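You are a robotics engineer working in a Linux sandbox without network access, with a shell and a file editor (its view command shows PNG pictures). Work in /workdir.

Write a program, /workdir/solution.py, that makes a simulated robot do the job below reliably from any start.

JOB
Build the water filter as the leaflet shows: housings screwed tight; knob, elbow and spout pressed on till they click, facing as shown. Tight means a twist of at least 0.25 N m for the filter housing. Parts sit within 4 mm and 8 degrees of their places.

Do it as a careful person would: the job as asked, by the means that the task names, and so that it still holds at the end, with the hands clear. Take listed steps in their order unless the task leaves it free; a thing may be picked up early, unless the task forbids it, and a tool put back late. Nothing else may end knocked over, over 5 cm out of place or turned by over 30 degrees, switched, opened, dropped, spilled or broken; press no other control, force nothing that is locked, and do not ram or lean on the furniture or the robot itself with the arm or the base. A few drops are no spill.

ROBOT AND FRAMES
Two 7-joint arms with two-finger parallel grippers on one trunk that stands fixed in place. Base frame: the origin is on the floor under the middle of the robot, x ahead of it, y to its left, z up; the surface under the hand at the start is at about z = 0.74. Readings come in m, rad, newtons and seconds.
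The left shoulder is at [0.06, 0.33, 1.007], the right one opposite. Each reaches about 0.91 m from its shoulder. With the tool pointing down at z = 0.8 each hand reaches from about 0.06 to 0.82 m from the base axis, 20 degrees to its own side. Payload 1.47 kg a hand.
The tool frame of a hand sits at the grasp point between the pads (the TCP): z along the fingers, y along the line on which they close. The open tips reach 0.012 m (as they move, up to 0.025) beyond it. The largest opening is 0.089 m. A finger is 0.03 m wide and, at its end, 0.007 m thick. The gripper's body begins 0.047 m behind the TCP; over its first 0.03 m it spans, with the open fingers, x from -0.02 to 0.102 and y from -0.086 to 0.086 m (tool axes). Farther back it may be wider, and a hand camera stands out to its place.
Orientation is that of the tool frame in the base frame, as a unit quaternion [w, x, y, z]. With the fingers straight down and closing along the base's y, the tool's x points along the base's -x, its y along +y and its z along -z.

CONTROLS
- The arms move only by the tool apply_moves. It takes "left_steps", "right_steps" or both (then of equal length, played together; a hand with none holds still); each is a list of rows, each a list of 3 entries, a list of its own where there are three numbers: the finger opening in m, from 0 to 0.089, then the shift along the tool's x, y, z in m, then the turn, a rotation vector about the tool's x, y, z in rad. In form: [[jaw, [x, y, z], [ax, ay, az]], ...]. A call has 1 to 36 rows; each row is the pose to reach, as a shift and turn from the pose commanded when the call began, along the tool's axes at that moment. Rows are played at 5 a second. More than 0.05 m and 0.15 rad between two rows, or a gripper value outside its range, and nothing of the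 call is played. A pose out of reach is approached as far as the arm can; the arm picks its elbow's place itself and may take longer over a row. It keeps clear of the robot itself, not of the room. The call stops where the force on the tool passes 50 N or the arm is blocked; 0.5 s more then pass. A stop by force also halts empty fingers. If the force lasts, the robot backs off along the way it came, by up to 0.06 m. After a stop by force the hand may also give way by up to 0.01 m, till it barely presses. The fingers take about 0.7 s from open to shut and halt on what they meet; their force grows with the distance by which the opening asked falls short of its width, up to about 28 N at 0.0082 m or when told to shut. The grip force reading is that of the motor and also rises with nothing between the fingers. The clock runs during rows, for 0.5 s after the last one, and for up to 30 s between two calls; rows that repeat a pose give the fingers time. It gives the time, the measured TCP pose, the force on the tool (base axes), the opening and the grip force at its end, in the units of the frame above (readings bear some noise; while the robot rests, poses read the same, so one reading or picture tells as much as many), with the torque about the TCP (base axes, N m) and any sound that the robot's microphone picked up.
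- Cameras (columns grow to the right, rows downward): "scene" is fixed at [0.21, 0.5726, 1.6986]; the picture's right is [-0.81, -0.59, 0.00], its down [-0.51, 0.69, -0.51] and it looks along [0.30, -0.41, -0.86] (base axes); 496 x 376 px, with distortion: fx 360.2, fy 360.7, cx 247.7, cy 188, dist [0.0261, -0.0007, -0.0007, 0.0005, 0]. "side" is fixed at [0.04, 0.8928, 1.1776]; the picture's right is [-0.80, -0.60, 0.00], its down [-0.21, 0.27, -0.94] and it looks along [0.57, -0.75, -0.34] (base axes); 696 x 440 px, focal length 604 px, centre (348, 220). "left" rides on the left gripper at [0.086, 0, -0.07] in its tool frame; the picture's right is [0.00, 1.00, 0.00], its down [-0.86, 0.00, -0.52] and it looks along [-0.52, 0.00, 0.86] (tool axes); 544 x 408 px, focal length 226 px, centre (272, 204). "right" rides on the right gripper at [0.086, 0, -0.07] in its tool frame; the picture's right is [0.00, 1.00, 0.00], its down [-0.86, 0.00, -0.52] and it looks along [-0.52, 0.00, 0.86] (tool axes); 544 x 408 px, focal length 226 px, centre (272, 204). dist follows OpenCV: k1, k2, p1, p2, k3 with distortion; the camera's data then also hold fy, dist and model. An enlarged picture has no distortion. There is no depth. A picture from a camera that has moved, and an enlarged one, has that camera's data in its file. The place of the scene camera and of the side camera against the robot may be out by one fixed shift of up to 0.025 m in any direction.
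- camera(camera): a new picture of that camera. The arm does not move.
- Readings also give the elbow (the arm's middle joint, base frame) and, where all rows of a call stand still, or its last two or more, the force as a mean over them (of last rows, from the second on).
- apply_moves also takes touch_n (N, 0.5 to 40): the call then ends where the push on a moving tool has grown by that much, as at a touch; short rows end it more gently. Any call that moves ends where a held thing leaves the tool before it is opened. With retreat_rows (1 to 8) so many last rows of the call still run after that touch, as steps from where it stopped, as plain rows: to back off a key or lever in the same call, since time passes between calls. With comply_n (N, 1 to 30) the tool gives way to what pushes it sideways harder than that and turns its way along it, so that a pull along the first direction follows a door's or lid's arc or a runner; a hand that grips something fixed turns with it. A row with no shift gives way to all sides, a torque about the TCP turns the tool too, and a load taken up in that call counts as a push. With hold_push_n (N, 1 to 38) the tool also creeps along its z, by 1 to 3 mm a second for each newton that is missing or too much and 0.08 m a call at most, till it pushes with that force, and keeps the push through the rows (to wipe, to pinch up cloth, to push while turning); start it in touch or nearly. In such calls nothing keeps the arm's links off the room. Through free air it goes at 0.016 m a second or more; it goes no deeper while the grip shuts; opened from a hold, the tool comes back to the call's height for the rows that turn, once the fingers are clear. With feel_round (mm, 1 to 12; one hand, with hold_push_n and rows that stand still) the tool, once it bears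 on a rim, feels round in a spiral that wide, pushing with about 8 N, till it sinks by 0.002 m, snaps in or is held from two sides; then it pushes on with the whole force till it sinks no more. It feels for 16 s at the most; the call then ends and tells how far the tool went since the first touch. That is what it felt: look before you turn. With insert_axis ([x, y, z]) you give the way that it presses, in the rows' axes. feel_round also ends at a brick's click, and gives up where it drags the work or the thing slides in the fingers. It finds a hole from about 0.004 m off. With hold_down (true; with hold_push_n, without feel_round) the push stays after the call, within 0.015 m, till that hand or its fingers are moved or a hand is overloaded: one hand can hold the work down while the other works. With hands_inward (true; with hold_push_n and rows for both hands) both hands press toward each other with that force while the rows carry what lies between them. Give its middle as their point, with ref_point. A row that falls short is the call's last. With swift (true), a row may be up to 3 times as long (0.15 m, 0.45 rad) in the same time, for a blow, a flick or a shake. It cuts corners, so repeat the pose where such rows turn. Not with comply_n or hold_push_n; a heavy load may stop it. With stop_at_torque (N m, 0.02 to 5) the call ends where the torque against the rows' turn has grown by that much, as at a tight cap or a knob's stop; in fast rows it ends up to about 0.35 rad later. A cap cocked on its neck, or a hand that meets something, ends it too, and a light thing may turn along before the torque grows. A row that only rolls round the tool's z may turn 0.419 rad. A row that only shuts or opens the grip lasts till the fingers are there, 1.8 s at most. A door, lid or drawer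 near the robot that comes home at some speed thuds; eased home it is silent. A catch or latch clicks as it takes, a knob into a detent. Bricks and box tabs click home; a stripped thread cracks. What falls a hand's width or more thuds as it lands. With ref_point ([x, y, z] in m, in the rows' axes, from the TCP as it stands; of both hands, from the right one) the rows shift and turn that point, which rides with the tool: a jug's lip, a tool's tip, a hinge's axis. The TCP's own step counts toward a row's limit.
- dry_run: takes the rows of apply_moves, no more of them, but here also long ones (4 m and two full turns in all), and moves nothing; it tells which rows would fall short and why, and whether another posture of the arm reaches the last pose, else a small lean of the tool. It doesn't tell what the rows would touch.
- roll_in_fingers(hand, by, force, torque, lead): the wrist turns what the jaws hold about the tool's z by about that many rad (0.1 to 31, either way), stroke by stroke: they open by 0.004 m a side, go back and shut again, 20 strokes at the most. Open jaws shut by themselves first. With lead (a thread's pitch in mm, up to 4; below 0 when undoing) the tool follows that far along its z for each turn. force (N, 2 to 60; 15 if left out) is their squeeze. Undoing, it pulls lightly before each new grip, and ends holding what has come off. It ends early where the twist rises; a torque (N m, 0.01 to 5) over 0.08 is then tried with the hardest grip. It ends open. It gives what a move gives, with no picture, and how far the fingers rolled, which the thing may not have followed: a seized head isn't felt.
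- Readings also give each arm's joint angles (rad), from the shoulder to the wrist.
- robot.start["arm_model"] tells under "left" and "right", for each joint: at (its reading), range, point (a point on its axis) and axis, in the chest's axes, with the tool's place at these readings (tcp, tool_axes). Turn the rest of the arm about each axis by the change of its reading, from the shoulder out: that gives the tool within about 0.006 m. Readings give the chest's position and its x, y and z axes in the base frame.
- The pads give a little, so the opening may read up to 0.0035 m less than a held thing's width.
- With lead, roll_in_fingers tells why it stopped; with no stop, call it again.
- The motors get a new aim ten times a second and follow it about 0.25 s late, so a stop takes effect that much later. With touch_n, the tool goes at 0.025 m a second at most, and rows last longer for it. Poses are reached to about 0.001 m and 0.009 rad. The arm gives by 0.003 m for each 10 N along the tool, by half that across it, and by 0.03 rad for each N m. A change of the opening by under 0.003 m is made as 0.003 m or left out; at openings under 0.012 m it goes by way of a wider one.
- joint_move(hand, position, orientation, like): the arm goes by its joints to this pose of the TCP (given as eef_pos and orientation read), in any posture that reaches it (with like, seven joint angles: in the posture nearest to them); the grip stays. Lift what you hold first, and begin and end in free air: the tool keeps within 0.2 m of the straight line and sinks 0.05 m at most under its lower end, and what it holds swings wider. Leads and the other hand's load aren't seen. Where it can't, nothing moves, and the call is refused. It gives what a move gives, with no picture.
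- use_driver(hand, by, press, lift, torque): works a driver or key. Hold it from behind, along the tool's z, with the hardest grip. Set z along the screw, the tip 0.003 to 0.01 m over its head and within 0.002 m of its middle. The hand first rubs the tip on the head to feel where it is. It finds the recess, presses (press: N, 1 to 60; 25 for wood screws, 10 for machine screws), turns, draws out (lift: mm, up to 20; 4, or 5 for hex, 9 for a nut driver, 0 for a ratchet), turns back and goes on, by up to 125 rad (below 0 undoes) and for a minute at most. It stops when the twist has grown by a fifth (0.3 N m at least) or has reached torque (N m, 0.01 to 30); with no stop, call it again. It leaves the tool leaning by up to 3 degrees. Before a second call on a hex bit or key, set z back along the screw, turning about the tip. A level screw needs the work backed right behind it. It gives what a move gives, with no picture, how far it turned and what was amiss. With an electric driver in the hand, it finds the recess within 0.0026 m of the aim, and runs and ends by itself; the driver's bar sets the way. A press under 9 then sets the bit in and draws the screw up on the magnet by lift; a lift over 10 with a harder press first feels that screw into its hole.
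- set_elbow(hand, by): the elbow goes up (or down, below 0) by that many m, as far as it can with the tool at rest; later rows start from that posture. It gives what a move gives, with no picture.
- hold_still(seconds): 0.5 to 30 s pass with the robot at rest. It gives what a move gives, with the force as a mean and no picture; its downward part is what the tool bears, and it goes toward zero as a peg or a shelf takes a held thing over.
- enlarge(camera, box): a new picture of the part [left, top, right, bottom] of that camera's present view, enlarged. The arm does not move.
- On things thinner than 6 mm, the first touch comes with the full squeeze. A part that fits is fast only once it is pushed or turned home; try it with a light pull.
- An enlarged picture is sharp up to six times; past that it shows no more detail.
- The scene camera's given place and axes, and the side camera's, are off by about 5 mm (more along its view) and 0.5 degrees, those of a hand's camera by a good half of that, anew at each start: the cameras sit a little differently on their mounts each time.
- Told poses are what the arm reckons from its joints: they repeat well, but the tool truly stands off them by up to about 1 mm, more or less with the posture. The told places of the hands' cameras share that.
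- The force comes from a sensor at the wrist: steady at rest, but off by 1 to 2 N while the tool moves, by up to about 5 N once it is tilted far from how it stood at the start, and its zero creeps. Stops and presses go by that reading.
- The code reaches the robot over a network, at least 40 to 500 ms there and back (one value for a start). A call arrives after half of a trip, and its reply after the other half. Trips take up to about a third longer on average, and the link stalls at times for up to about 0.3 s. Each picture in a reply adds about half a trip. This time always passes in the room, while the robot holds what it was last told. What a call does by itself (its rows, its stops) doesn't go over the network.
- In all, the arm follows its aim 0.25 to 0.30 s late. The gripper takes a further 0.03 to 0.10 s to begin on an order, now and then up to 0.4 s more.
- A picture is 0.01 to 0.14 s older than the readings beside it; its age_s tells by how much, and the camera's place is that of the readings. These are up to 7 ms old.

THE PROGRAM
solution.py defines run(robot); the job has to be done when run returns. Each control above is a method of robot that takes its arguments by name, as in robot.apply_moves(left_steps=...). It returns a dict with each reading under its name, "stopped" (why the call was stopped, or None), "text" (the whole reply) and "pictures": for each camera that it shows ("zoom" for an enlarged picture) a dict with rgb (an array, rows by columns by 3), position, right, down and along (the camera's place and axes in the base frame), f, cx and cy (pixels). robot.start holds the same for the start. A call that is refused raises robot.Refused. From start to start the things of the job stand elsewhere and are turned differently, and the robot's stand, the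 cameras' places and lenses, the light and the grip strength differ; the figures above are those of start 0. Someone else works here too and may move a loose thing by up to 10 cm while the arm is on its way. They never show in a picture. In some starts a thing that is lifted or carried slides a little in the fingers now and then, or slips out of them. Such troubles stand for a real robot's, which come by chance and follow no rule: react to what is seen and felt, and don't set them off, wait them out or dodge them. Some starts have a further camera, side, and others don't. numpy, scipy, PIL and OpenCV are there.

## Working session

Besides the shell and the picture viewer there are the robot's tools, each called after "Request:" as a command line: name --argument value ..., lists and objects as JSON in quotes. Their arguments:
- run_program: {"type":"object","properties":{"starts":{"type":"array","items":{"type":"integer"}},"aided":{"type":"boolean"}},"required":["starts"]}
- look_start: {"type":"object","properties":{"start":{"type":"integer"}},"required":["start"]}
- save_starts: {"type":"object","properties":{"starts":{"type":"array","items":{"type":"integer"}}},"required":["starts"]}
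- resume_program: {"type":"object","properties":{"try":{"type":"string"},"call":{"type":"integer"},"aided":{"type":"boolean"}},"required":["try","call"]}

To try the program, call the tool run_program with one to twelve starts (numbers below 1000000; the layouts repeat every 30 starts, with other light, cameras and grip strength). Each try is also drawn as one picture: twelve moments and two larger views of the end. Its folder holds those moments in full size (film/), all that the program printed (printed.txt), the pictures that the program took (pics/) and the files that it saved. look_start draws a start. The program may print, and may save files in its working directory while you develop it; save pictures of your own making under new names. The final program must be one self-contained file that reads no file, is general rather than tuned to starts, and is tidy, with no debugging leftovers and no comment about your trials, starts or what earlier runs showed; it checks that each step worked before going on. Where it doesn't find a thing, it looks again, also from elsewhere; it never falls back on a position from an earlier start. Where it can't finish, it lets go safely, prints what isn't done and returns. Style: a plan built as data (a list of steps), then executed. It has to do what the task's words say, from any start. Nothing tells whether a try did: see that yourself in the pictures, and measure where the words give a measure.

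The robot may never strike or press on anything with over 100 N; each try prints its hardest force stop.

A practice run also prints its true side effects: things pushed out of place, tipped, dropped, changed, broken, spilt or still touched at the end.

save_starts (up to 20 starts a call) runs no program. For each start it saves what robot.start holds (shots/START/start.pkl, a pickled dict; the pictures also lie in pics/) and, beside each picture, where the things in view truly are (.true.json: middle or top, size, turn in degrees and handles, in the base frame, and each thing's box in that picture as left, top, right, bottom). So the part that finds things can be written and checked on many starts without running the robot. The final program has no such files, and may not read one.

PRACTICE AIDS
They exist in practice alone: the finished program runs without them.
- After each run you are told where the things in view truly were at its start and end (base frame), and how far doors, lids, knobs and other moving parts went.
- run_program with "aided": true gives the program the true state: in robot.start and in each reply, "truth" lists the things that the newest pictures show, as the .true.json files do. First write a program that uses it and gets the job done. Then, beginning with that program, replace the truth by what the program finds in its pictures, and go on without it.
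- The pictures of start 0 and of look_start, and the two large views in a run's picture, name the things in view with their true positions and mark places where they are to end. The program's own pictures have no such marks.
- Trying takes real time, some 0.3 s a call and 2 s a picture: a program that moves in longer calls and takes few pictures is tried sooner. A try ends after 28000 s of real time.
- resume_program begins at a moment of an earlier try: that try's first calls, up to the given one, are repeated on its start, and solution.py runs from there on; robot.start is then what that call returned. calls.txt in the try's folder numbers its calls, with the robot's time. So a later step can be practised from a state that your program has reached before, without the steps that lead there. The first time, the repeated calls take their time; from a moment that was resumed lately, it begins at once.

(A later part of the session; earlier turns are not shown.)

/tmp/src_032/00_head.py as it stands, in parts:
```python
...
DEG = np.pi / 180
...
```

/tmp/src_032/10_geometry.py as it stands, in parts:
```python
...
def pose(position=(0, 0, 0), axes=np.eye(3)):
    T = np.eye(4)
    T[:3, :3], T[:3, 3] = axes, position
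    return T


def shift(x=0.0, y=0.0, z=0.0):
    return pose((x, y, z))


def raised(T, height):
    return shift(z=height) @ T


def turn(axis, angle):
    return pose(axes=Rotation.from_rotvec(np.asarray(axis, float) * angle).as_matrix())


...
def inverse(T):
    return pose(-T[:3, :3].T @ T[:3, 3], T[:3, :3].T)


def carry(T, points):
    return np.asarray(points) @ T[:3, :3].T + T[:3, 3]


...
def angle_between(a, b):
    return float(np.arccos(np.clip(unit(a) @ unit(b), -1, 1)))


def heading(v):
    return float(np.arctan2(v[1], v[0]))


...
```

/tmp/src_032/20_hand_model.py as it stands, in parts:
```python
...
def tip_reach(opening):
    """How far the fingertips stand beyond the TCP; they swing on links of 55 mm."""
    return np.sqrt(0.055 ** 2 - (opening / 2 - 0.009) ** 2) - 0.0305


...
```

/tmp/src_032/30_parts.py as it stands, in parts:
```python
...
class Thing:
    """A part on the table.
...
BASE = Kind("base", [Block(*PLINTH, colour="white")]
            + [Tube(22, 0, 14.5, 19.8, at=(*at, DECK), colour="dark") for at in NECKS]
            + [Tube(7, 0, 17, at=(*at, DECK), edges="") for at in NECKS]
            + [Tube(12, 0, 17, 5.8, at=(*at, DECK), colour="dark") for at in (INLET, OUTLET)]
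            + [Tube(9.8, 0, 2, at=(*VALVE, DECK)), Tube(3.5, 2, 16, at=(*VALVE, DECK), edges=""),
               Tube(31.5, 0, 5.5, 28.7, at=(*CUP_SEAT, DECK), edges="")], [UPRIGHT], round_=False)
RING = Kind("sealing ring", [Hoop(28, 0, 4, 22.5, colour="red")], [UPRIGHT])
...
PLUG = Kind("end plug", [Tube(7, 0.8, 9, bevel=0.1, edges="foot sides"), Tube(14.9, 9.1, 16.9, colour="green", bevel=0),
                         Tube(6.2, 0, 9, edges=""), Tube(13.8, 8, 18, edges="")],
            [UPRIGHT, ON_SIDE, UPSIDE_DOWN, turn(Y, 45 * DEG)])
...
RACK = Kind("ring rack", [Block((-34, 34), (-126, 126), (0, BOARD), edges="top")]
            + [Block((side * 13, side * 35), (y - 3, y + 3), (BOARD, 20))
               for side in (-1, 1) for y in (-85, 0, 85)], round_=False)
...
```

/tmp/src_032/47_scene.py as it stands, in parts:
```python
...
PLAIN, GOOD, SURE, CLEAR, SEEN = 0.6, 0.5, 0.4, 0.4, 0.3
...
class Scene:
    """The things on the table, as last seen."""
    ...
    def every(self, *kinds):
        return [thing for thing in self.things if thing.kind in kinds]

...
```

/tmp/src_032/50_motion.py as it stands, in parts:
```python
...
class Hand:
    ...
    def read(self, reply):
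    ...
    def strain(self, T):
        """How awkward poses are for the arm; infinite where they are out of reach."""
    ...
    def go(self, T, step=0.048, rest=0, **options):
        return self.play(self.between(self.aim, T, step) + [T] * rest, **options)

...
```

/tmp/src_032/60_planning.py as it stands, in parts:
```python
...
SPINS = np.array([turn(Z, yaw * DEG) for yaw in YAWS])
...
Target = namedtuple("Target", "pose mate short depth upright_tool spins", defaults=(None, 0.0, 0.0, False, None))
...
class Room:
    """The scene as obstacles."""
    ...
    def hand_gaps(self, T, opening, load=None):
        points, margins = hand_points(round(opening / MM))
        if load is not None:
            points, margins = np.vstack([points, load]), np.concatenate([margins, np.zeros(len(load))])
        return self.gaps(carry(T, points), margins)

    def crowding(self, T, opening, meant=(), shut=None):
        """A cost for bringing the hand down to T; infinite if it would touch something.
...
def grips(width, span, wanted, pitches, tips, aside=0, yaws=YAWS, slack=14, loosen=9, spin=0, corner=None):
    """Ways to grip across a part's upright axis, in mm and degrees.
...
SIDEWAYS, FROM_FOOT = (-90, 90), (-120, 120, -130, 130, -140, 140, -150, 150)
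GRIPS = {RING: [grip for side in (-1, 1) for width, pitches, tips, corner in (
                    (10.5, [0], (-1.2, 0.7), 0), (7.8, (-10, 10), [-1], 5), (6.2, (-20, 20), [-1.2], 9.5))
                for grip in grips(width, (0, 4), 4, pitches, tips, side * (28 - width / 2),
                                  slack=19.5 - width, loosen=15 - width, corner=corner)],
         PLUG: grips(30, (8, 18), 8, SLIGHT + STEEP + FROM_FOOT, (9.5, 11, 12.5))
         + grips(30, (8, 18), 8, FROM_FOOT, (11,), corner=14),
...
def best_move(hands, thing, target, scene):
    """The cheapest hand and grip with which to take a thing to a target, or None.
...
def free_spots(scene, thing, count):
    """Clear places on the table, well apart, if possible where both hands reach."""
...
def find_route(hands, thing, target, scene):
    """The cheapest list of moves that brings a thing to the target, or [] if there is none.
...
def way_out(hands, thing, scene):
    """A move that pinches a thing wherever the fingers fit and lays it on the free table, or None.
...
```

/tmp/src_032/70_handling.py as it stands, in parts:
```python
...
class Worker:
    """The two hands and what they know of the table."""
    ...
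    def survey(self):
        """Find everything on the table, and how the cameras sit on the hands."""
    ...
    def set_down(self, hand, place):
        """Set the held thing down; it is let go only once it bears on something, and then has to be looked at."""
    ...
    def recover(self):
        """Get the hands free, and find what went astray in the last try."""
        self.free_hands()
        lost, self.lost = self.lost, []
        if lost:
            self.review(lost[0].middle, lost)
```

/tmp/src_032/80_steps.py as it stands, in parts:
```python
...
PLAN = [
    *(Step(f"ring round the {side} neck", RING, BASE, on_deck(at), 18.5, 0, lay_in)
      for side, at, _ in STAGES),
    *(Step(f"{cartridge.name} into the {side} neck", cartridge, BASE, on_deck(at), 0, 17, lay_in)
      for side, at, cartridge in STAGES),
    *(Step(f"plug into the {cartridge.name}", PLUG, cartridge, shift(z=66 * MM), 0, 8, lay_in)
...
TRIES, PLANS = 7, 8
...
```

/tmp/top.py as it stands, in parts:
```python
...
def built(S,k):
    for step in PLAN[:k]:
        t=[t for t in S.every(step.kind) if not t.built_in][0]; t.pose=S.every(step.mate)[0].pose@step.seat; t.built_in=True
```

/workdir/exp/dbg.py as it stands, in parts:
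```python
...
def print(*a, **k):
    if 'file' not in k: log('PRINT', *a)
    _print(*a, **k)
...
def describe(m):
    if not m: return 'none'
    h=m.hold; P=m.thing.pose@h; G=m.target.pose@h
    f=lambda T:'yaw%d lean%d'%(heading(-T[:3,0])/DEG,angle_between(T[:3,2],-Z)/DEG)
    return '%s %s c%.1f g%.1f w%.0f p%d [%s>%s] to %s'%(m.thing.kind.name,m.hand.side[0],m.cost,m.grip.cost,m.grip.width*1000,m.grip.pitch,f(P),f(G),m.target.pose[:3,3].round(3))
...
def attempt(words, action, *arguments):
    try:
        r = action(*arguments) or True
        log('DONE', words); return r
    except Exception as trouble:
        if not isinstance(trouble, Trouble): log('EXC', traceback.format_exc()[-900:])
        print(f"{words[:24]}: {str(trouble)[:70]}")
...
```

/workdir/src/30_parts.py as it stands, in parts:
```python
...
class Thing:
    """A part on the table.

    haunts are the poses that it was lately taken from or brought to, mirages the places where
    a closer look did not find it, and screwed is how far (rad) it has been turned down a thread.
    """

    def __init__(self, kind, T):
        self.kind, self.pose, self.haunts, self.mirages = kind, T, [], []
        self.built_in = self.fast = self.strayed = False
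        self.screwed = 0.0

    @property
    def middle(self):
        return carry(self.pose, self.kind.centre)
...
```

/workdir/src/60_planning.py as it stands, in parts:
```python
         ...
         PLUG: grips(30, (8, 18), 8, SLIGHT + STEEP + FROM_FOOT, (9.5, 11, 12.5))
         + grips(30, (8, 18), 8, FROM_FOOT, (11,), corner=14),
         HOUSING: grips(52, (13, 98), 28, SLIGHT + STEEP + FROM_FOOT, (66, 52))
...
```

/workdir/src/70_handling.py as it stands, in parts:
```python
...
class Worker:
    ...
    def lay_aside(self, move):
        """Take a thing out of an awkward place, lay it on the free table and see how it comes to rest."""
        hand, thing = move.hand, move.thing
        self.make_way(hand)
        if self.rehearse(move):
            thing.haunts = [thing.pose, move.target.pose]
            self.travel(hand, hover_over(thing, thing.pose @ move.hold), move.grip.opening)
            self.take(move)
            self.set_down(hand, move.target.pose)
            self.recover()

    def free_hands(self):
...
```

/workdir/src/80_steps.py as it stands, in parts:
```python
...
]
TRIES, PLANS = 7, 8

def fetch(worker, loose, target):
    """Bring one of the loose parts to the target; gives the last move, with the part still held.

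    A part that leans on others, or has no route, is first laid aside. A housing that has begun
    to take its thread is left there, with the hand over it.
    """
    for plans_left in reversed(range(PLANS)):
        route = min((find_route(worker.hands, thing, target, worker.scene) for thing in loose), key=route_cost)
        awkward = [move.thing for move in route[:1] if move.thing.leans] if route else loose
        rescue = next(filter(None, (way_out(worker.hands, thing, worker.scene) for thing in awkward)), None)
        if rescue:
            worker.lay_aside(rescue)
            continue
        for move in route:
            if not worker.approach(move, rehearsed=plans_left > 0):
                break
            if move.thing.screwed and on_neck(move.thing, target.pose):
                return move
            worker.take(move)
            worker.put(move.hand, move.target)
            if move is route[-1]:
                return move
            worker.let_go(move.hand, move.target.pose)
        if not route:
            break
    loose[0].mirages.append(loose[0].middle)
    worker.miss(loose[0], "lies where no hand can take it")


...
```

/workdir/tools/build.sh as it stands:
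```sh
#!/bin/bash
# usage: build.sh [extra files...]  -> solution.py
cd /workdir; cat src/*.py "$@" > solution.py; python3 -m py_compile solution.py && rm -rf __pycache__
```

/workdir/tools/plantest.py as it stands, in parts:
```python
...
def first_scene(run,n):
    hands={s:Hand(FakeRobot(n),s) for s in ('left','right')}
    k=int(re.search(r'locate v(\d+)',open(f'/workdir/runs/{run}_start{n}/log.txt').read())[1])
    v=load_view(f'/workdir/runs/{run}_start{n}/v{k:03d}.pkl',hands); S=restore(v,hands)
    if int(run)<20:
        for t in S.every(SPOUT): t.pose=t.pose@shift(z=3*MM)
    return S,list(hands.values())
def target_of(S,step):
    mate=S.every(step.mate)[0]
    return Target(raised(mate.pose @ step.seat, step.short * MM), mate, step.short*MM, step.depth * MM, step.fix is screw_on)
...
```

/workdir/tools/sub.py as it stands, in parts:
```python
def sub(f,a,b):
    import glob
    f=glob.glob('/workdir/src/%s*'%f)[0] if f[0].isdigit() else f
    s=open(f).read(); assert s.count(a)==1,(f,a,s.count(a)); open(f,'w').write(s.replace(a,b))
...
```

```bash
cd /workdir && cat tools/top.py | head -20; cat > tools/flip.py <<'E'
__name__='x'; exec(open('/workdir/tools/top.py').read())
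S,H=first_scene('019',10); k=8; step=PLAN[k]; built(S,k)
t=[t for t in S.every(PLUG) if not t.built_in][0]
tg=target_of(S,step); spots=list(free_spots(S,t,4)); print([s[:2,3] for s in spots])
for ri,rest in enumerate(PLUG.rests):
    t.pose=spots[0]@turn(Z,2.5)@rest
    t0=time.time(); r=find_route(H,t,tg,S); print(ri,'%.0fs'%(time.time()-t0),[describe(m) for m in r],flush=True)
t.pose=spots[0]@PLUG.rests[2]
for ri in (1,3):
  for yaw in (0,90,130,180,230):
    rest=PLUG.rests[ri]; print(ri,yaw,describe(best_move(H,t,Target(spots[0]@turn(Z,yaw*DEG-heading(rest[:3,2]))@rest),S)))
print(sorted({(g.pitch) for g in GRIPS[PLUG]}))
for g in GRIPS[PLUG]:
    if g.pitch>100 and g.opening>0.04:
        T=t.pose@g.hold; print(g.pitch,round(g.cost,1),[round(Room(S).hand_gaps(T,o)[None]*1000,1) for o in (g.opening,g.width)], end=' | ')
E
timeout 200 python3 tools/flip.py
```

```text
__name__='x'; exec(open('/workdir/tools/plantest.py').read()); exec(open('/workdir/tools/why.py').read().split('import re')[1])
def topview(S,c,half=0.13,W=520,extra=()):
    im=np.full((W,W,3),255,'u1'); f=lambda p:np.stack([W/2-(p[:,1]-c[1])*W/2/half,W/2-(p[:,0]-c[0])*W/2/half],1).astype(np.int32)
    items=[(carry(T@s.pose,s.surface(0.002)),t) for t in S.things for T,s in t.placed_solids()]
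    for p,t in sorted(items,key=lambda x:x[0][:,2].max()):
        h=p[:,2].max()-TABLE; col=cv2.applyColorMap(np.uint8([[min(255,h/0.12*255)]]),cv2.COLORMAP_JET)[0,0].tolist()
        hull=cv2.convexHull(f(p)); cv2.fillConvexPoly(im,hull,col); cv2.polylines(im,[hull],True,(0,0,0))
    for k in np.arange(-.2,.2,.02): cv2.line(im,(int(W/2+k*W/2/half),0),(int(W/2+k*W/2/half),6),(0,0,0))
    return im
def built(S,k):
    for step in PLAN[:k]:
        t=[t for t in S.every(step.kind) if not t.built_in][0]; t.pose=S.every(step.mate)[0].pose@step.seat; t.built_in=True
[array([0.415, 0.   ]), array([0.325, 0.   ]), array([ 0.415, -0.09 ]), array([0.415, 0.09 ])]
0 0s ['r c0.9 w30 p0>yaw90 lean0 z1.0 [ 0.59 -0.1 ]']
1 10s ['l c5.5 w30 p-30>yaw-105 lean29 z1.0 [0.42 0.  ]', 'r c0.9 w30 p0>yaw90 lean0 z1.0 [ 0.59 -0.1 ]']
2 57s []
3 2s ['l c3.6 w30 p-30>yaw-104 lean29 z1.0 [ 0.59 -0.1 ]']
1 0 none
1 90 none
1 130 none
1 180 none
1 230 none
3 0 none
3 90 none
3 130 none
3 180 none
3 230 none
[-150, -140, -130, -120, -60, -50, -40, -30, -20, -10, 0, 10, 20, 30, 40, 50, 60, 120, 130, 140, 150]
120 0.0 [np.float64(-57.3), np.float64(-57.3)] | 120 0.2 [np.float64(-60.7), np.float64(-60.7)] | 120 0.3 [np.float64(-64.2), np.float64(-64.2)] | 120 0.8 [np.float64(-55.8), np.float64(-55.8)] | 120 0.9 [np.float64(-59.2), np.float64(-59.2)] | 120 1.1 [np.float64(-62.7), np.float64(-62.7)] | 120 2.2 [np.float64(-54.3), np.float64(-54.3)] | 120 2.4 [np.float64(-57.7), np.float64(-57.7)] | 120 2.6 [np.float64(-61.2), np.float64(-61.2)] | 130 0.0 [np.float64(-35.3), np.float64(-35.3)] | 130 0.2 [np.float64(-38.4), np.float64(-38.4)] | 130 0.3 [np.float64(-41.4), np.float64(-41.4)] | 130 0.8 [np.float64(-33.8), np.float64(-33.8)] | 130 0.9 [np.float64(-36.9), np.float64(-36.9)] | 130 1.1 [np.float64(-39.9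), np.float64(-39.9)] | 130 1.5 [np.float64(-32.3), np.float64(-32.3)] | 130 2.4 [np.float64(-35.4), np.float64(-35.4)] | 130 1.8 [np.float64(-38.4), np.float64(-38.4)] | 140 0.0 [np.float64(-12.4), np.float64(-12.4)] | 140 0.2 [np.float64(-14.9), np.float64(-14.9)] | 140 0.3 [np.float64(-17.5), np.float64(-17.5)] | 140 0.8 [np.float64(-10.9), np.float64(-10.9)] | 140 0.9 [np.float64(-13.4), np.float64(-13.4)] | 140 1.1 [np.float64(-16.0), np.float64(-16.0)] | 140 2.2 [np.float64(-9.4), np.float64(-9.4)] | 140 2.4 [np.float64(-11.9), np.float64(-11.9)] | 140 2.6 [np.float64(-14.5), np.float64(-14.5)] | 150 0.0 [np.float64(-4.9), np.float64(-6.0)] | 150 0.3 [np.float64(-1.4), np.float64(-2.5)] | 150 0.5 [np.float64(1.6), np.float64(0.5)] | 150 0.8 [np.float64(-3.4), np.float64(-4.5)] | 150 1.0 [np.float64(0.1), np.float64(-1.0)] | 150 1.3 [np.float64(3.1), np.float64(2.0)] | 150 2.2 [np.float64(-1.9), np.float64(-3.0)] | 150 2.5 [np.float64(1.6), np.float64(0.5)] | 150 2.8 [np.float64(4.6), np.float64(3.5)] | 120 1.3 [np.float64(-43.6), np.float64(-43.6)] | 130 1.3 [np.float64(-23.1), np.float64(-23.1)] | 140 1.3 [np.float64(-1.9), np.float64(-1.9)] | 150 1.3 [np.float64(3.6), np.float64(2.5)] | 
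```

```bash
cd /workdir; cat > tools/flip.py <<'E'
__name__='x'; exec(open('/workdir/tools/top.py').read())
S,H=first_scene('019',10); k=8; step=PLAN[k]; built(S,k)
t=[t for t in S.every(PLUG) if not t.built_in][0]
tg=target_of(S,step); spots=list(free_spots(S,t,4))
t.pose=spots[0]@PLUG.rests[2]
side=spots[0]@PLUG.rests[1]
R0,R1=Room(S),Room(S,[t])
for g in GRIPS[PLUG]:
    if abs(g.pitch)>100 and g.opening>0.04:
        T=t.pose@g.hold
        best=max((side@s@g.hold for s in SPINS),key=lambda T:-T[2,2])
        a=R0.crowding(T,g.opening,(t,),g.width); b=R1.crowding(best,g.loose,(t,),g.width)
        print(g.pitch,'cost %.1f'%g.cost,'axis x,z',(carry(inverse(g.hold),(0,0,0.013))[[0,2]]*1000).round(1),'pick %.1f %.1f'%(R0.hand_gaps(T,g.width)[None]*1000,a),'place lean %.0f %.1f %.1f'%(angle_between(best[:3,2],-Z)/DEG,R1.hand_gaps(best,g.width)[None]*1000,b), 'strain',[round(float(min(h.strain(t.pose@s@g.hold) for s in SPINS)),1) for h in H])
print(tip_reach(0.03))
E
timeout 200 python3 tools/flip.py
```

```text
-120 cost 0.0 axis x,z [ 3.  22.4] pick -11.5 inf place lean 30 7.4 0.0 strain [0.0, 0.0]
-120 cost 0.2 axis x,z [ 7.  22.4] pick -15.0 inf place lean 30 9.4 0.0 strain [0.0, 0.0]
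-120 cost 0.3 axis x,z [11.  22.4] pick -18.4 inf place lean 30 11.4 0.0 strain [0.0, 0.0]
-120 cost 0.8 axis x,z [ 1.7 23.2] pick -10.0 inf place lean 30 7.4 0.0 strain [0.0, 0.0]
-120 cost 0.9 axis x,z [ 5.7 23.2] pick -13.5 inf place lean 30 9.4 0.0 strain [0.0, 0.0]
-120 cost 1.1 axis x,z [ 9.7 23.2] pick -16.9 inf place lean 30 11.4 0.0 strain [0.0, 0.0]
-120 cost 2.2 axis x,z [ 0.4 23.9] pick -8.5 inf place lean 30 7.4 0.0 strain [0.0, 0.0]
-120 cost 2.4 axis x,z [ 4.4 23.9] pick -12.0 inf place lean 30 9.4 0.0 strain [0.0, 0.0]
-120 cost 2.6 axis x,z [ 8.4 23.9] pick -15.4 inf place lean 30 11.4 0.0 strain [0.0, 0.0]
120 cost 0.0 axis x,z [-3.  22.4] pick -57.3 inf place lean 30 7.4 0.0 strain [0.0, 0.0]
120 cost 0.2 axis x,z [-7.  22.4] pick -60.7 inf place lean 30 9.4 0.0 strain [0.0, 0.0]
120 cost 0.3 axis x,z [-11.   22.4] pick -64.2 inf place lean 30 11.4 0.0 strain [0.0, 0.0]
120 cost 0.8 axis x,z [-1.7 23.2] pick -55.8 inf place lean 30 7.4 0.0 strain [0.0, 0.0]
120 cost 0.9 axis x,z [-5.7 23.2] pick -59.2 inf place lean 30 9.4 0.0 strain [0.0, 0.0]
120 cost 1.1 axis x,z [-9.7 23.2] pick -62.7 inf place lean 30 11.4 0.0 strain [0.0, 0.0]
120 cost 2.2 axis x,z [-0.4 23.9] pick -54.3 inf place lean 30 7.4 0.0 strain [0.0, 0.0]
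120 cost 2.4 axis x,z [-4.4 23.9] pick -57.7 inf place lean 30 9.4 0.0 strain [0.0, 0.0]
120 cost 2.6 axis x,z [-8.4 23.9] pick -61.2 inf place lean 30 11.4 0.0 strain [0.0, 0.0]
-130 cost 0.0 axis x,z [ 2.7 21.9] pick -10.0 inf place lean 40 1.0 0.9 strain [0.0, 0.0]
-130 cost 0.2 axis x,z [ 6.7 21.9] pick -13.1 inf place lean 40 3.6 0.0 strain [0.0, 0.0]
-130 cost 0.3 axis x,z [10.7 21.9] pick -16.1 inf place lean 40 6.2 0.0 strain [0.0, 0.0]
-130 cost 0.8 axis x,z [ 1.5 22.9] pick -8.5 inf place lean 40 1.0 0.9 strain [0.0, 0.0]
-130 cost 0.9 axis x,z [ 5.5 22.9] pick -11.6 inf place lean 40 3.6 0.0 strain [0.0, 0.0]
-130 cost 1.1 axis x,z [ 9.5 22.9] pick -14.6 inf place lean 40 6.2 0.0 strain [0.0, 0.0]
-130 cost 1.5 axis x,z [ 0.4 23.9] pick -7.0 inf place lean 40 1.0 0.9 strain [0.0, 0.0]
-130 cost 2.4 axis x,z [ 4.4 23.9] pick -10.1 inf place lean 40 3.6 0.0 strain [0.0, 0.0]
-130 cost 1.8 axis x,z [ 8.4 23.9] pick -13.1 inf place lean 40 6.2 0.0 strain [0.0, 0.0]
130 cost 0.0 axis x,z [-2.7 21.9] pick -35.3 inf place lean 40 5.3 0.0 strain [0.0, 0.0]
130 cost 0.2 axis x,z [-6.7 21.9] pick -38.4 inf place lean 40 7.8 0.0 strain [0.0, 0.0]
130 cost 0.3 axis x,z [-10.7  21.9] pick -41.4 inf place lean 40 10.4 0.0 strain [0.0, 0.0]
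130 cost 0.8 axis x,z [-1.5 22.9] pick -33.8 inf place lean 40 5.3 0.0 strain [0.0, 0.0]
130 cost 0.9 axis x,z [-5.5 22.9] pick -36.9 inf place lean 40 7.8 0.0 strain [0.0, 0.0]
130 cost 1.1 axis x,z [-9.5 22.9] pick -39.9 inf place lean 40 10.4 0.0 strain [0.0, 0.0]
130 cost 1.5 axis x,z [-0.4 23.9] pick -32.3 inf place lean 40 5.3 0.0 strain [0.0, 0.0]
130 cost 2.4 axis x,z [-4.4 23.9] pick -35.4 inf place lean 40 7.8 0.0 strain [0.0, 0.0]
130 cost 1.8 axis x,z [-8.4 23.9] pick -38.4 inf place lean 40 10.4 0.0 strain [0.0, 0.0]
-140 cost 0.0 axis x,z [ 2.2 21.5] pick -8.1 inf place lean 50 -21.9 inf strain [0.0, 0.0]
-140 cost 0.2 axis x,z [ 6.2 21.5] pick -10.7 inf place lean 50 -18.8 inf strain [0.0, 0.0]
-140 cost 0.3 axis x,z [10.2 21.5] pick -13.3 inf place lean 50 -15.8 inf strain [0.0, 0.0]
-140 cost 0.8 axis x,z [ 1.3 22.6] pick -6.6 inf place lean 50 -21.9 inf strain [0.0, 0.0]
-140 cost 0.9 axis x,z [ 5.3 22.6] pick -9.2 inf place lean 50 -18.8 inf strain [0.0, 0.0]
-140 cost 1.1 axis x,z [ 9.3 22.6] pick -11.8 inf place lean 50 -15.8 inf strain [0.0, 0.0]
-140 cost 2.2 axis x,z [ 0.3 23.8] pick -5.1 inf place lean 50 -21.9 inf strain [0.0, 0.0]
-140 cost 2.4 axis x,z [ 4.3 23.8] pick -7.7 inf place lean 50 -18.8 inf strain [0.0, 0.0]
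-140 cost 2.6 axis x,z [ 8.3 23.8] pick -10.3 inf place lean 50 -15.8 inf strain [0.0, 0.0]
140 cost 0.0 axis x,z [-2.2 21.5] pick -12.4 inf place lean 50 3.4 0.0 strain [0.0, 0.0]
140 cost 0.2 axis x,z [-6.2 21.5] pick -14.9 inf place lean 50 6.5 0.0 strain [0.0, 0.0]
140 cost 0.3 axis x,z [-10.2  21.5] pick -17.5 inf place lean 50 9.5 0.0 strain [0.0, 0.0]
140 cost 0.8 axis x,z [-1.3 22.6] pick -10.9 inf place lean 50 3.4 0.0 strain [0.0, 0.0]
140 cost 0.9 axis x,z [-5.3 22.6] pick -13.4 inf place lean 50 6.5 0.0 strain [0.0, 0.0]
140 cost 1.1 axis x,z [-9.3 22.6] pick -16.0 inf place lean 50 9.5 0.0 strain [0.0, 0.0]
140 cost 2.2 axis x,z [-0.3 23.8] pick -9.4 inf place lean 50 3.4 0.0 strain [0.0, 0.0]
140 cost 2.4 axis x,z [-4.3 23.8] pick -11.9 inf place lean 50 6.5 0.0 strain [0.0, 0.0]
140 cost 2.6 axis x,z [-8.3 23.8] pick -14.5 inf place lean 50 9.5 0.0 strain [0.0, 0.0]
-150 cost 0.0 axis x,z [ 1.8 21.1] pick -6.0 inf place lean 60 -43.9 inf strain [0.0, 0.0]
-150 cost 0.3 axis x,z [-5.2 21.1] pick -2.5 inf place lean 60 -49.9 inf strain [0.0, 0.0]
-150 cost 0.5 axis x,z [-11.3  21.1] pick 0.5 1.4 place lean 60 -55.1 inf strain [0.0, 0.0]
-150 cost 0.8 axis x,z [ 1.  22.4] pick -4.5 inf place lean 60 -43.9 inf strain [0.0, 0.0]
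-150 cost 1.0 axis x,z [-6.  22.4] pick -1.0 inf place lean 60 -49.9 inf strain [0.0, 0.0]
-150 cost 1.3 axis x,z [-12.   22.4] pick 2.0 0.2 place lean 60 -55.1 inf strain [0.0, 0.0]
-150 cost 2.2 axis x,z [ 0.3 23.7] pick -3.0 inf place lean 60 -43.9 inf strain [0.0, 0.0]
-150 cost 2.5 axis x,z [-6.8 23.7] pick 0.5 1.4 place lean 60 -49.9 inf strain [0.0, 0.0]
-150 cost 2.8 axis x,z [-12.8  23.7] pick 3.5 0.0 place lean 60 -55.1 inf strain [0.0, 0.0]
150 cost 0.0 axis x,z [-1.8 21.1] pick -6.0 inf place lean 60 1.9 0.3 strain [0.0, 0.0]
150 cost 0.3 axis x,z [ 5.2 21.1] pick -2.5 inf place lean 60 -4.2 inf strain [0.0, 0.0]
150 cost 0.5 axis x,z [11.3 21.1] pick 0.5 1.4 place lean 60 -9.3 inf strain [0.0, 0.0]
150 cost 0.8 axis x,z [-1.  22.4] pick -4.5 inf place lean 60 1.9 0.3 strain [0.0, 0.0]
150 cost 1.0 axis x,z [ 6.  22.4] pick -1.0 inf place lean 60 -4.2 inf strain [0.0, 0.0]
150 cost 1.3 axis x,z [12.  22.4] pick 2.0 0.2 place lean 60 -9.3 inf strain [0.0, 0.0]
150 cost 2.2 axis x,z [-0.3 23.7] pick -3.0 inf place lean 60 1.9 0.3 strain [0.0, 0.0]
150 cost 2.5 axis x,z [ 6.8 23.7] pick 0.5 1.4 place lean 60 -4.2 inf strain [0.0, 0.0]
150 cost 2.8 axis x,z [12.8 23.7] pick 3.5 0.0 place lean 60 -9.3 inf strain [0.0, 0.0]
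-120 cost 1.3 axis x,z [-12.3  23.2] pick 2.1 inf place lean 30 0.4 inf strain [0.0, 0.0]
120 cost 1.3 axis x,z [12.3 23.2] pick -43.6 inf place lean 30 0.4 inf strain [0.0, 0.0]
-130 cost 1.3 axis x,z [-12.5  22.9] pick 2.2 inf place lean 40 -8.0 inf strain [0.0, 0.0]
130 cost 1.3 axis x,z [12.5 22.9] pick -23.1 inf place lean 40 -3.7 inf strain [0.0, 0.0]
-140 cost 1.3 axis x,z [-12.7  22.6] pick 2.4 1.2 place lean 50 -32.6 inf strain [0.0, 0.0]
140 cost 1.3 axis x,z [12.7 22.6] pick -1.9 inf place lean 50 -7.3 inf strain [0.0, 0.0]
-150 cost 1.3 axis x,z [-13.   22.4] pick 2.5 0.1 place lean 60 -56.0 inf strain [0.0, 0.0]
150 cost 1.3 axis x,z [13.  22.4] pick 2.5 0.1 place lean 60 -10.2 inf strain [0.0, 0.0]
0.02417174773134658
```

```bash
cd /workdir && cat tools/sub.py; python3 - <<'E'
exec(open('/workdir/tools/sub.py').read())
sub('60','+ grips(30, (8, 18), 8, FROM_FOOT, (11,), corner=14),','+ grips(30, (8, 18), 8, FROM_FOOT, (11,), corner=13.3),')
E
cat > tools/flip.py <<'E'
__name__='x'; exec(open('/workdir/tools/top.py').read())
S,H=first_scene('019',int(sys.argv[1])); k=8; step=PLAN[k]; built(S,k)
t=[t for t in S.every(PLUG) if not t.built_in][0]
tg=target_of(S,step); spots=list(free_spots(S,t,4))
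for sp in (spots[0],spots[3]):
    t.pose=sp@turn(Z,2.5)@PLUG.rests[2]
    t0=time.time(); r=find_route(H,t,tg,S); print(sp[:2,3],'%.0fs'%(time.time()-t0),[describe(m) for m in r],flush=True)
E
(timeout 200 python3 tools/flip.py 10 &  timeout 200 python3 tools/flip.py 13; wait)
```

```text
def sub(f,a,b):
    import glob
    f=glob.glob('/workdir/src/%s*'%f)[0] if f[0].isdigit() else f
    s=open(f).read(); assert s.count(a)==1,(f,a,s.count(a)); open(f,'w').write(s.replace(a,b))
def between(f,a,b,new):
    import glob
    f=glob.glob('/workdir/src/%s*'%f)[0] if f[0].isdigit() else f
    s=open(f).read(); i=s.index(a); j=s.index(b,i) if b else len(s); open(f,'w').write(s[:i]+new+s[j:])
[0.34 0.  ] 75s ['l c7.9 w30 p-120>yaw-130 lean30 z0.0 [0.35 0.01]', 'r c6.8 w30 p-30>yaw-149 lean29 z1.0 [0.34 0.  ]', 'l c1.0 w30 p0>yaw44 lean0 z1.0 [0.59 0.05]']
[0.415 0.   ] 81s ['r c8.1 w30 p-120>yaw130 lean29 z0.0 [ 0.33 -0.01]', 'l c7.4 w30 p-30>yaw-105 lean29 z1.0 [0.42 0.  ]', 'r c0.9 w30 p0>yaw90 lean0 z1.0 [ 0.59 -0.1 ]']
[0.415 0.165] 81s ['l c8.2 w30 p-120>yaw-130 lean29 z0.0 [0.35 0.01]', 'r c6.8 w30 p-30>yaw-149 lean29 z1.0 [0.34 0.  ]', 'l c1.0 w30 p0>yaw44 lean0 z1.0 [0.59 0.05]']
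[0.415 0.09 ] 77s ['l c8.1 w30 p-120>yaw-130 lean30 z0.0 [0.33 0.01]', 'r c7.4 w30 p-30>yaw89 lean29 z1.0 [0.42 0.  ]', 'r c0.9 w30 p0>yaw90 lean0 z1.0 [ 0.59 -0.1 ]']
```

```bash
cd /workdir && python3 - <<'E'
exec(open('/workdir/tools/sub.py').read())
sub('30','''    haunts are the poses that it was lately taken from or brought to, mirages the places where
    a closer look did not find it, and screwed is how far (rad) it has been turned down a thread.
''','''    haunts are the poses that it was lately taken from or brought to, mirages the places where
    a closer look did not find it, screwed is how far (rad) it has been turned down a thread,
    and laid_aside how often it has been taken out of an awkward place.
''')
sub('30','        self.screwed = 0.0\n','        self.screwed, self.laid_aside = 0.0, 0\n')
sub('70','''            self.set_down(hand, move.target.pose)
            self.recover()''','''            self.set_down(hand, move.target.pose)
            thing.laid_aside += 1
            self.recover()''')
sub('80','TRIES, PLANS = 7, 8','TRIES, PLANS, RESCUES = 7, 8, 6')
sub('80','''        rescue = next(filter(None, (way_out(worker.hands, thing, worker.scene) for thing in awkward)), None)
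''','''        rescue = next(filter(None, (way_out(worker.hands, thing, worker.scene)
                                    for thing in awkward if thing.laid_aside < RESCUES)), None)
''')
E
grep -n "def find_fixtures" -A42 src/47_scene.py; sed -n 80,140p exp/dbg.py
```

```text
188:    def find_fixtures(self, views, least):
189-        """Find the rings on their rack, the leaflet and the spout on its stand; gives what is still missing."""
190-        missing = []
191-        for kinds, height in (([RING] * 3, HOLDERS[RING]), ([LEAFLET], 0), ([SPOUT], HOLDERS[SPOUT])):
192-            missing += self.search(self.lacking(kinds), views, least, rests=[shift(z=TABLE + height)], yaws=FACING)
193-        rings, spouts = sorted(self.every(RING), key=lambda ring: ring.middle[1]), self.every(SPOUT)
194-        if len(rings) == 3 and not self.every(RACK):
195-            across = np.cross(rings[2].middle - rings[0].middle, Z)
196-            self.things.append(Thing(RACK, frame((*rings[1].middle[:2], TABLE), Z, across)))
197-            for ring in rings:
198-                ring.pose = frame(ring.pose[:3, 3], Z, across)
199-        if spouts and not self.every(STAND):
200-            guess = frame((*spouts[0].pose[:2, 3], TABLE), Z, spouts[0].pose[:3, 0])
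201-            self.things.append(Thing(STAND, locate(STAND, guess, views, (2, 2, 0, 0, 0, 6))[0]))
202-        return missing
203-
204-    def find_loose_parts(self, views, least):
205-        """Find the parts that lie on the bare table; gives those still missing."""
206-        return self.search(self.lacking(LOOSE_KINDS), views, least)
207-
208-    def note_clutter(self, views):
209-        """Box in whatever else stands on the table: places that no picture shows as wood or as a known thing."""
210-        colours = ColourMap(views, solids_of(self.things))
211-        heights = np.zeros(colours.shape)
212-        for z in np.arange(0.006, 0.25, 0.012):
213-            solid = (colours.level("other", TABLE + z) > 0.8) & (heights > z - 0.02)
214-            heights[solid] = z + 0.006
215-        tall = cv2.morphologyEx((heights > 0.03).astype(np.uint8), cv2.MORPH_OPEN, np.ones((5, 5), np.uint8))
216-        count, labels = cv2.connectedComponents(tall)
217-        for label in range(1, count):
218-            cells = np.argwhere(labels == label)
219-            centre, size, angle = cv2.minAreaRect((colours.corner + CELL * cells).astype(np.float32) / MM)
220-            box = Block(*((-side / 2, side / 2) for side in size), (0, heights[labels == label].max() / MM))
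221-            place = shift(*np.array(centre) * MM, TABLE) @ turn(Z, angle * DEG)
222-            self.things.append(Thing(Kind("other thing", [box], sure=False), place))

def _play(old, self, poses, **k):
    r = old(self, poses, **k)
    if poses and not r and 'hold_push_n' not in k and distance(self.pose, poses[-1]) > 0.004 and np.linalg.norm(self.force) < 6: log('SHORT', mm(poses[-1][:3,3]-self.pose[:3,3]), np.round(self.joints,2))
    return r
_wrap(Hand, 'play', _play)

def attempt(words, action, *arguments):
    try:
        r = action(*arguments) or True
        log('DONE', words); return r
    except Exception as trouble:
        if not isinstance(trouble, Trouble): log('EXC', traceback.format_exc()[-900:])
        print(f"{words[:24]}: {str(trouble)[:70]}")
_oldring = ring_on_neck
def ring_on_neck(worker, hand, ring, seat):
    _oldring(worker, hand, ring, seat); log('RING v%d' % len(_views), 'tilt %.0f' % (angle_between(ring.pose[:3,2], Z)/DEG), mm(ring.middle-seat[:3,3]), _truth(RING, ring.pose))
def _sight(old, self, thing, views, span):
    r = old(self, thing, views, span)
    if not thing.kind.round: log('SIGHT', thing.kind.name, r, thing.pose[:3,3], 'yaw %.1f' % (heading(thing.pose[:3,0])/DEG))
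    return r
_wrap(Worker, 'sight', _sight)
def _mb(old, self, T):
    b = self.every(BASE)[0].pose; log('BASE moved', mm(T[:3,3]-b[:3,3]), (rotation_vector(b, T)/DEG).round(2)); return old(self, T)
_wrap(Scene, 'move_base', _mb)
def _doubt(old, self, views):
    r = old(self, views); log('doubtful v%d' % views[-1].number, [(t.kind.name, t.middle.round(3).tolist()) for t in r]); return r
_wrap(Scene, 'doubtful', _doubt)
def _miss(old, self, stops):
    r = old(self, stops)
    if r is not None: log('DRYMISS', self.side, r, stops[r][:3,3], stops[r][:3,2])
    return r
_wrap(Hand, 'first_miss', _miss)
```

```bash
cd /workdir && cat > exp/e21.py <<'E'

_ff = Scene.find_fixtures
def _fixtures(self, views, least):
    base = self.every(BASE)[0]
    if not self.every(RING):
        for step in PLAN[:8]:
            t = Thing(step.kind, self.every(step.mate)[0].pose @ step.seat); t.built_in = True; self.things.append(t)
        self.things.append(Thing(RACK, base.pose @ shift(0.11, -0.08, 0)))
        _ff(self, views, least)
    return []
Scene.find_fixtures = _fixtures
_fl = Scene.find_loose_parts
def _loose(self, views, least):
    if least == SURE: _fl(self, views, least)
    return []
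Scene.find_loose_parts = _loose
def run(robot):
    w = Worker(robot)
    for h in w.hands: h.go(raised(h.aim, 0.05))
    w.survey()
    for _ in range(4):
        if attempt('plug', build_in, w, PLAN[8]) or any(t.built_in for t in w.scene.every(PLUG)[2:]): break
E
python3 - <<'E'
s=open('/workdir/exp/dbg.py').read(); print('return r' in s[s.index('def attempt'):s.index('_oldring')])
E
tools/build.sh exp/dbg.py exp/e21.py
```

```text
True
```

Request:
resume_program --try "032_start440" --call 372

```text
start 440: the program ran to its end; ended at 941 s after 148 calls; force stops 0; side effects: none; picture: runs/033_start440/film.png
truly, at the start (base frame, m): sealing ring middle [0.691, 0.117, 0.762], turned -89.0 degrees; white cartridge middle [0.405, 0.346, 0.777], turned 107.0 degrees; end plug middle [0.721, 0.459, 0.749], turned 38.0 degrees; sealing ring middle [0.692, 0.032, 0.762], turned -89.0 degrees; black cartridge middle [0.313, 0.334, 0.777], turned -113.0 degrees; end plug middle [0.701, 0.369, 0.749], turned 127.0 degrees; sealing ring middle [0.693, -0.053, 0.762], turned -89.0 degrees; blue cartridge middle [0.486, 0.307, 0.777], turned -75.0 degrees; end plug middle [0.602, 0.474, 0.749], turned -165.0 degrees; drip cup middle [0.635, 0.289, 0.75], turned -25.0 degrees; drip grate middle [0.856, 0.403, 0.747], turned -165.0 degrees; filter housing middle [0.364, -0.274, 0.767], turned 92.0 degrees; filter housing middle [0.467, -0.337, 0.767], turned -96.0 degrees; filter housing middle [0.533, -0.195, 0.767], turned -9.0 degrees; tap knob middle [0.804, -0.303, 0.749], turned 13.0 degrees; inlet elbow middle [0.441, -0.083, 0.748], turned -125.0 degrees
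truly, at the end (base frame, m): sealing ring middle [0.591, 0.17, 0.774], turned -179.0 degrees; white cartridge middle [0.59, 0.17, 0.809], turned 92.0 degrees; end plug middle [0.59, 0.084, 0.847], turned -11.0 degrees; sealing ring middle [0.591, 0.0, 0.774], turned -32.0 degrees; black cartridge middle [0.59, 0.084, 0.809], turned 97.0 degrees; end plug middle [0.59, 0.169, 0.847], turned 112.0 degrees; sealing ring middle [0.589, 0.084, 0.774], turned -151.0 degrees; blue cartridge middle [0.59, 0.0, 0.809], turned -105.0 degrees; end plug middle [0.589, -0.001, 0.847], turned 28.0 degrees; drip cup middle [0.636, 0.29, 0.75], turned -26.0 degrees; drip grate middle [0.856, 0.403, 0.747], turned -165.0 degrees; filter housing middle [0.364, -0.274, 0.767], turned 92.0 degrees; filter housing middle [0.467, -0.337, 0.767], turned -96.0 degrees; filter housing middle [0.533, -0.195, 0.767], turned -9.0 degrees; tap knob middle [0.804, -0.303, 0.749], turned 13.0 degrees; inlet elbow middle [0.441, -0.083, 0.748], turned -125.0 degrees
/workdir/runs/033_start440
```

```bash
cd /workdir && grep -v "   \. \|claim\|SCENE" runs/033_start440/log.txt | cut -c1-190 | tail -32; tools/build.sh; md5sum solution.py; diff /tmp/solution_032.py solution.py; awk 'length>120' solution.py | wc -l; ls runs | grep -c "start5[01][0-9]"
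```

```text
[35 730s] calibrated right [0.5899 0.0847 0.74  ] [-1.8 -0.2  3.5] [-1.4 -5.7 -3.4]
[50 766s] calibrated left [0.5895 0.0847 0.74  ] [0.9 1.1 3.4] [1.8 4.5 2.1]
[50 766s] TAKE [0.592 0.285 0.749] end plug l c9.8 g1.3 w30 p-120 [yaw-180 lean60>yaw180 lean29] to [0.319 0.    0.755]
[53 801s] locate v19 end plug  sup 0.85 col 0.83 moved [ 0.7 -0.   0. ] [0. 0. 0.] 
[62 823s] locate v20 end plug HELD sup 0.93 col 0.05 moved [0.2 0.  9.7] [ 0.  -0.7 -0. ] 
[62 823s] locate v20 end plug HELD sup 0.93 col 0.05 moved [ 9.5  0.  -0.4] [ 0.  -1.2  0. ] 
[62 823s] locate v20 end plug HELD sup 0.94 col 0.05 moved [7.  0.  6.7] [ 0.  -0.5  0. ] 
[62 823s] held v20 end plug True moved [ 0.2 -0.   0.2] [0.1 1.3 0.1] 
[67 834s] LOWERED end plug True [0.2 0.1 0.4]
[69 838s] TAKE [0.31  0.    0.755] end plug l c8.1 g1.5 w30 p50 [yaw0 lean39>yaw59 lean50] to [0.4  0.   0.74]
[74 854s] locate v21 end plug  sup 0.92 col 0.83 moved [-0.3 -0.5  0. ] [-0.   0.  -0.3] 
[84 876s] locate v22 end plug HELD sup 0.87 col 0.02 moved [-2.  -3.4 -8.3] [-10.7   6.1  -0. ] 
[84 876s] locate v22 end plug HELD sup 0.88 col 0.02 moved [ 5.3  9.1 -0.7] [ 2.  -1.1 -0. ] 
[84 876s] locate v22 end plug HELD sup 0.88 col 0.02 moved [3.8 6.6 6.3] [ 2.  -1.2 -0. ] 
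[84 876s] held v22 end plug True moved [-0.6 -0.3 -0. ] [ 0.  -0.6 -0. ] 
[88 885s] LOWERED end plug True [-0.3  0.3 -0.1]
[90 890s] TAKE [0.4   0.    0.749] end plug l c0.9 g0.0 w30 p0 [yaw59 lean0>yaw44 lean0] to [ 0.59  -0.     0.838]
[95 904s] locate v23 end plug  sup 0.88 col 0.83 moved [-1.7 -0.8  0. ] [0. 0. 0.] 
[105 926s] locate v24 end plug HELD sup 0.58 col 0.83 moved [-0.1 -0.1 10.8] [-0.2  0.2 -0. ] 
[105 926s] held v24 end plug True moved [-1.1 -0.2  0. ] [ 0.2  0.4 -0. ] 
[105 926s] locate v24 blue cartridge  sup 0.76 col 0.76 moved [-0.7 -1.   0. ] [0. 0. 0.] 
[109 936s] LOWERED end plug True [0.5 0.3 0.1]
[112 940s] locate v25 end plug  sup 0.98 col 0.83 moved [-1.  -0.9  0. ] [0. 0. 0.] 
[112 940s] DONE plug
f266393143adaac61355fddf8cbf3e2a  solution.py
316c316,317
<     a closer look did not find it, and screwed is how far (rad) it has been turned down a thread.
---
>     a closer look did not find it, screwed is how far (rad) it has been turned down a thread,
>     and laid_aside how often it has been taken out of an awkward place.
322c323
<         self.screwed = 0.0
---
>         self.screwed, self.laid_aside = 0.0, 0
1470c1471
<          + grips(30, (8, 18), 8, FROM_FOOT, (11,), corner=14),
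---
>          + grips(30, (8, 18), 8, FROM_FOOT, (11,), corner=13.3),
2035a2037
>             thing.laid_aside += 1
2218c2220
< TRIES, PLANS = 7, 8
---
> TRIES, PLANS, RESCUES = 7, 8, 6
2230c2232,2233
<         rescue = next(filter(None, (way_out(worker.hands, thing, worker.scene) for thing in awkward)), None)
---
>         rescue = next(filter(None, (way_out(worker.hands, thing, worker.scene)
>                                     for thing in awkward if thing.laid_aside < RESCUES)), None)
0
0
```

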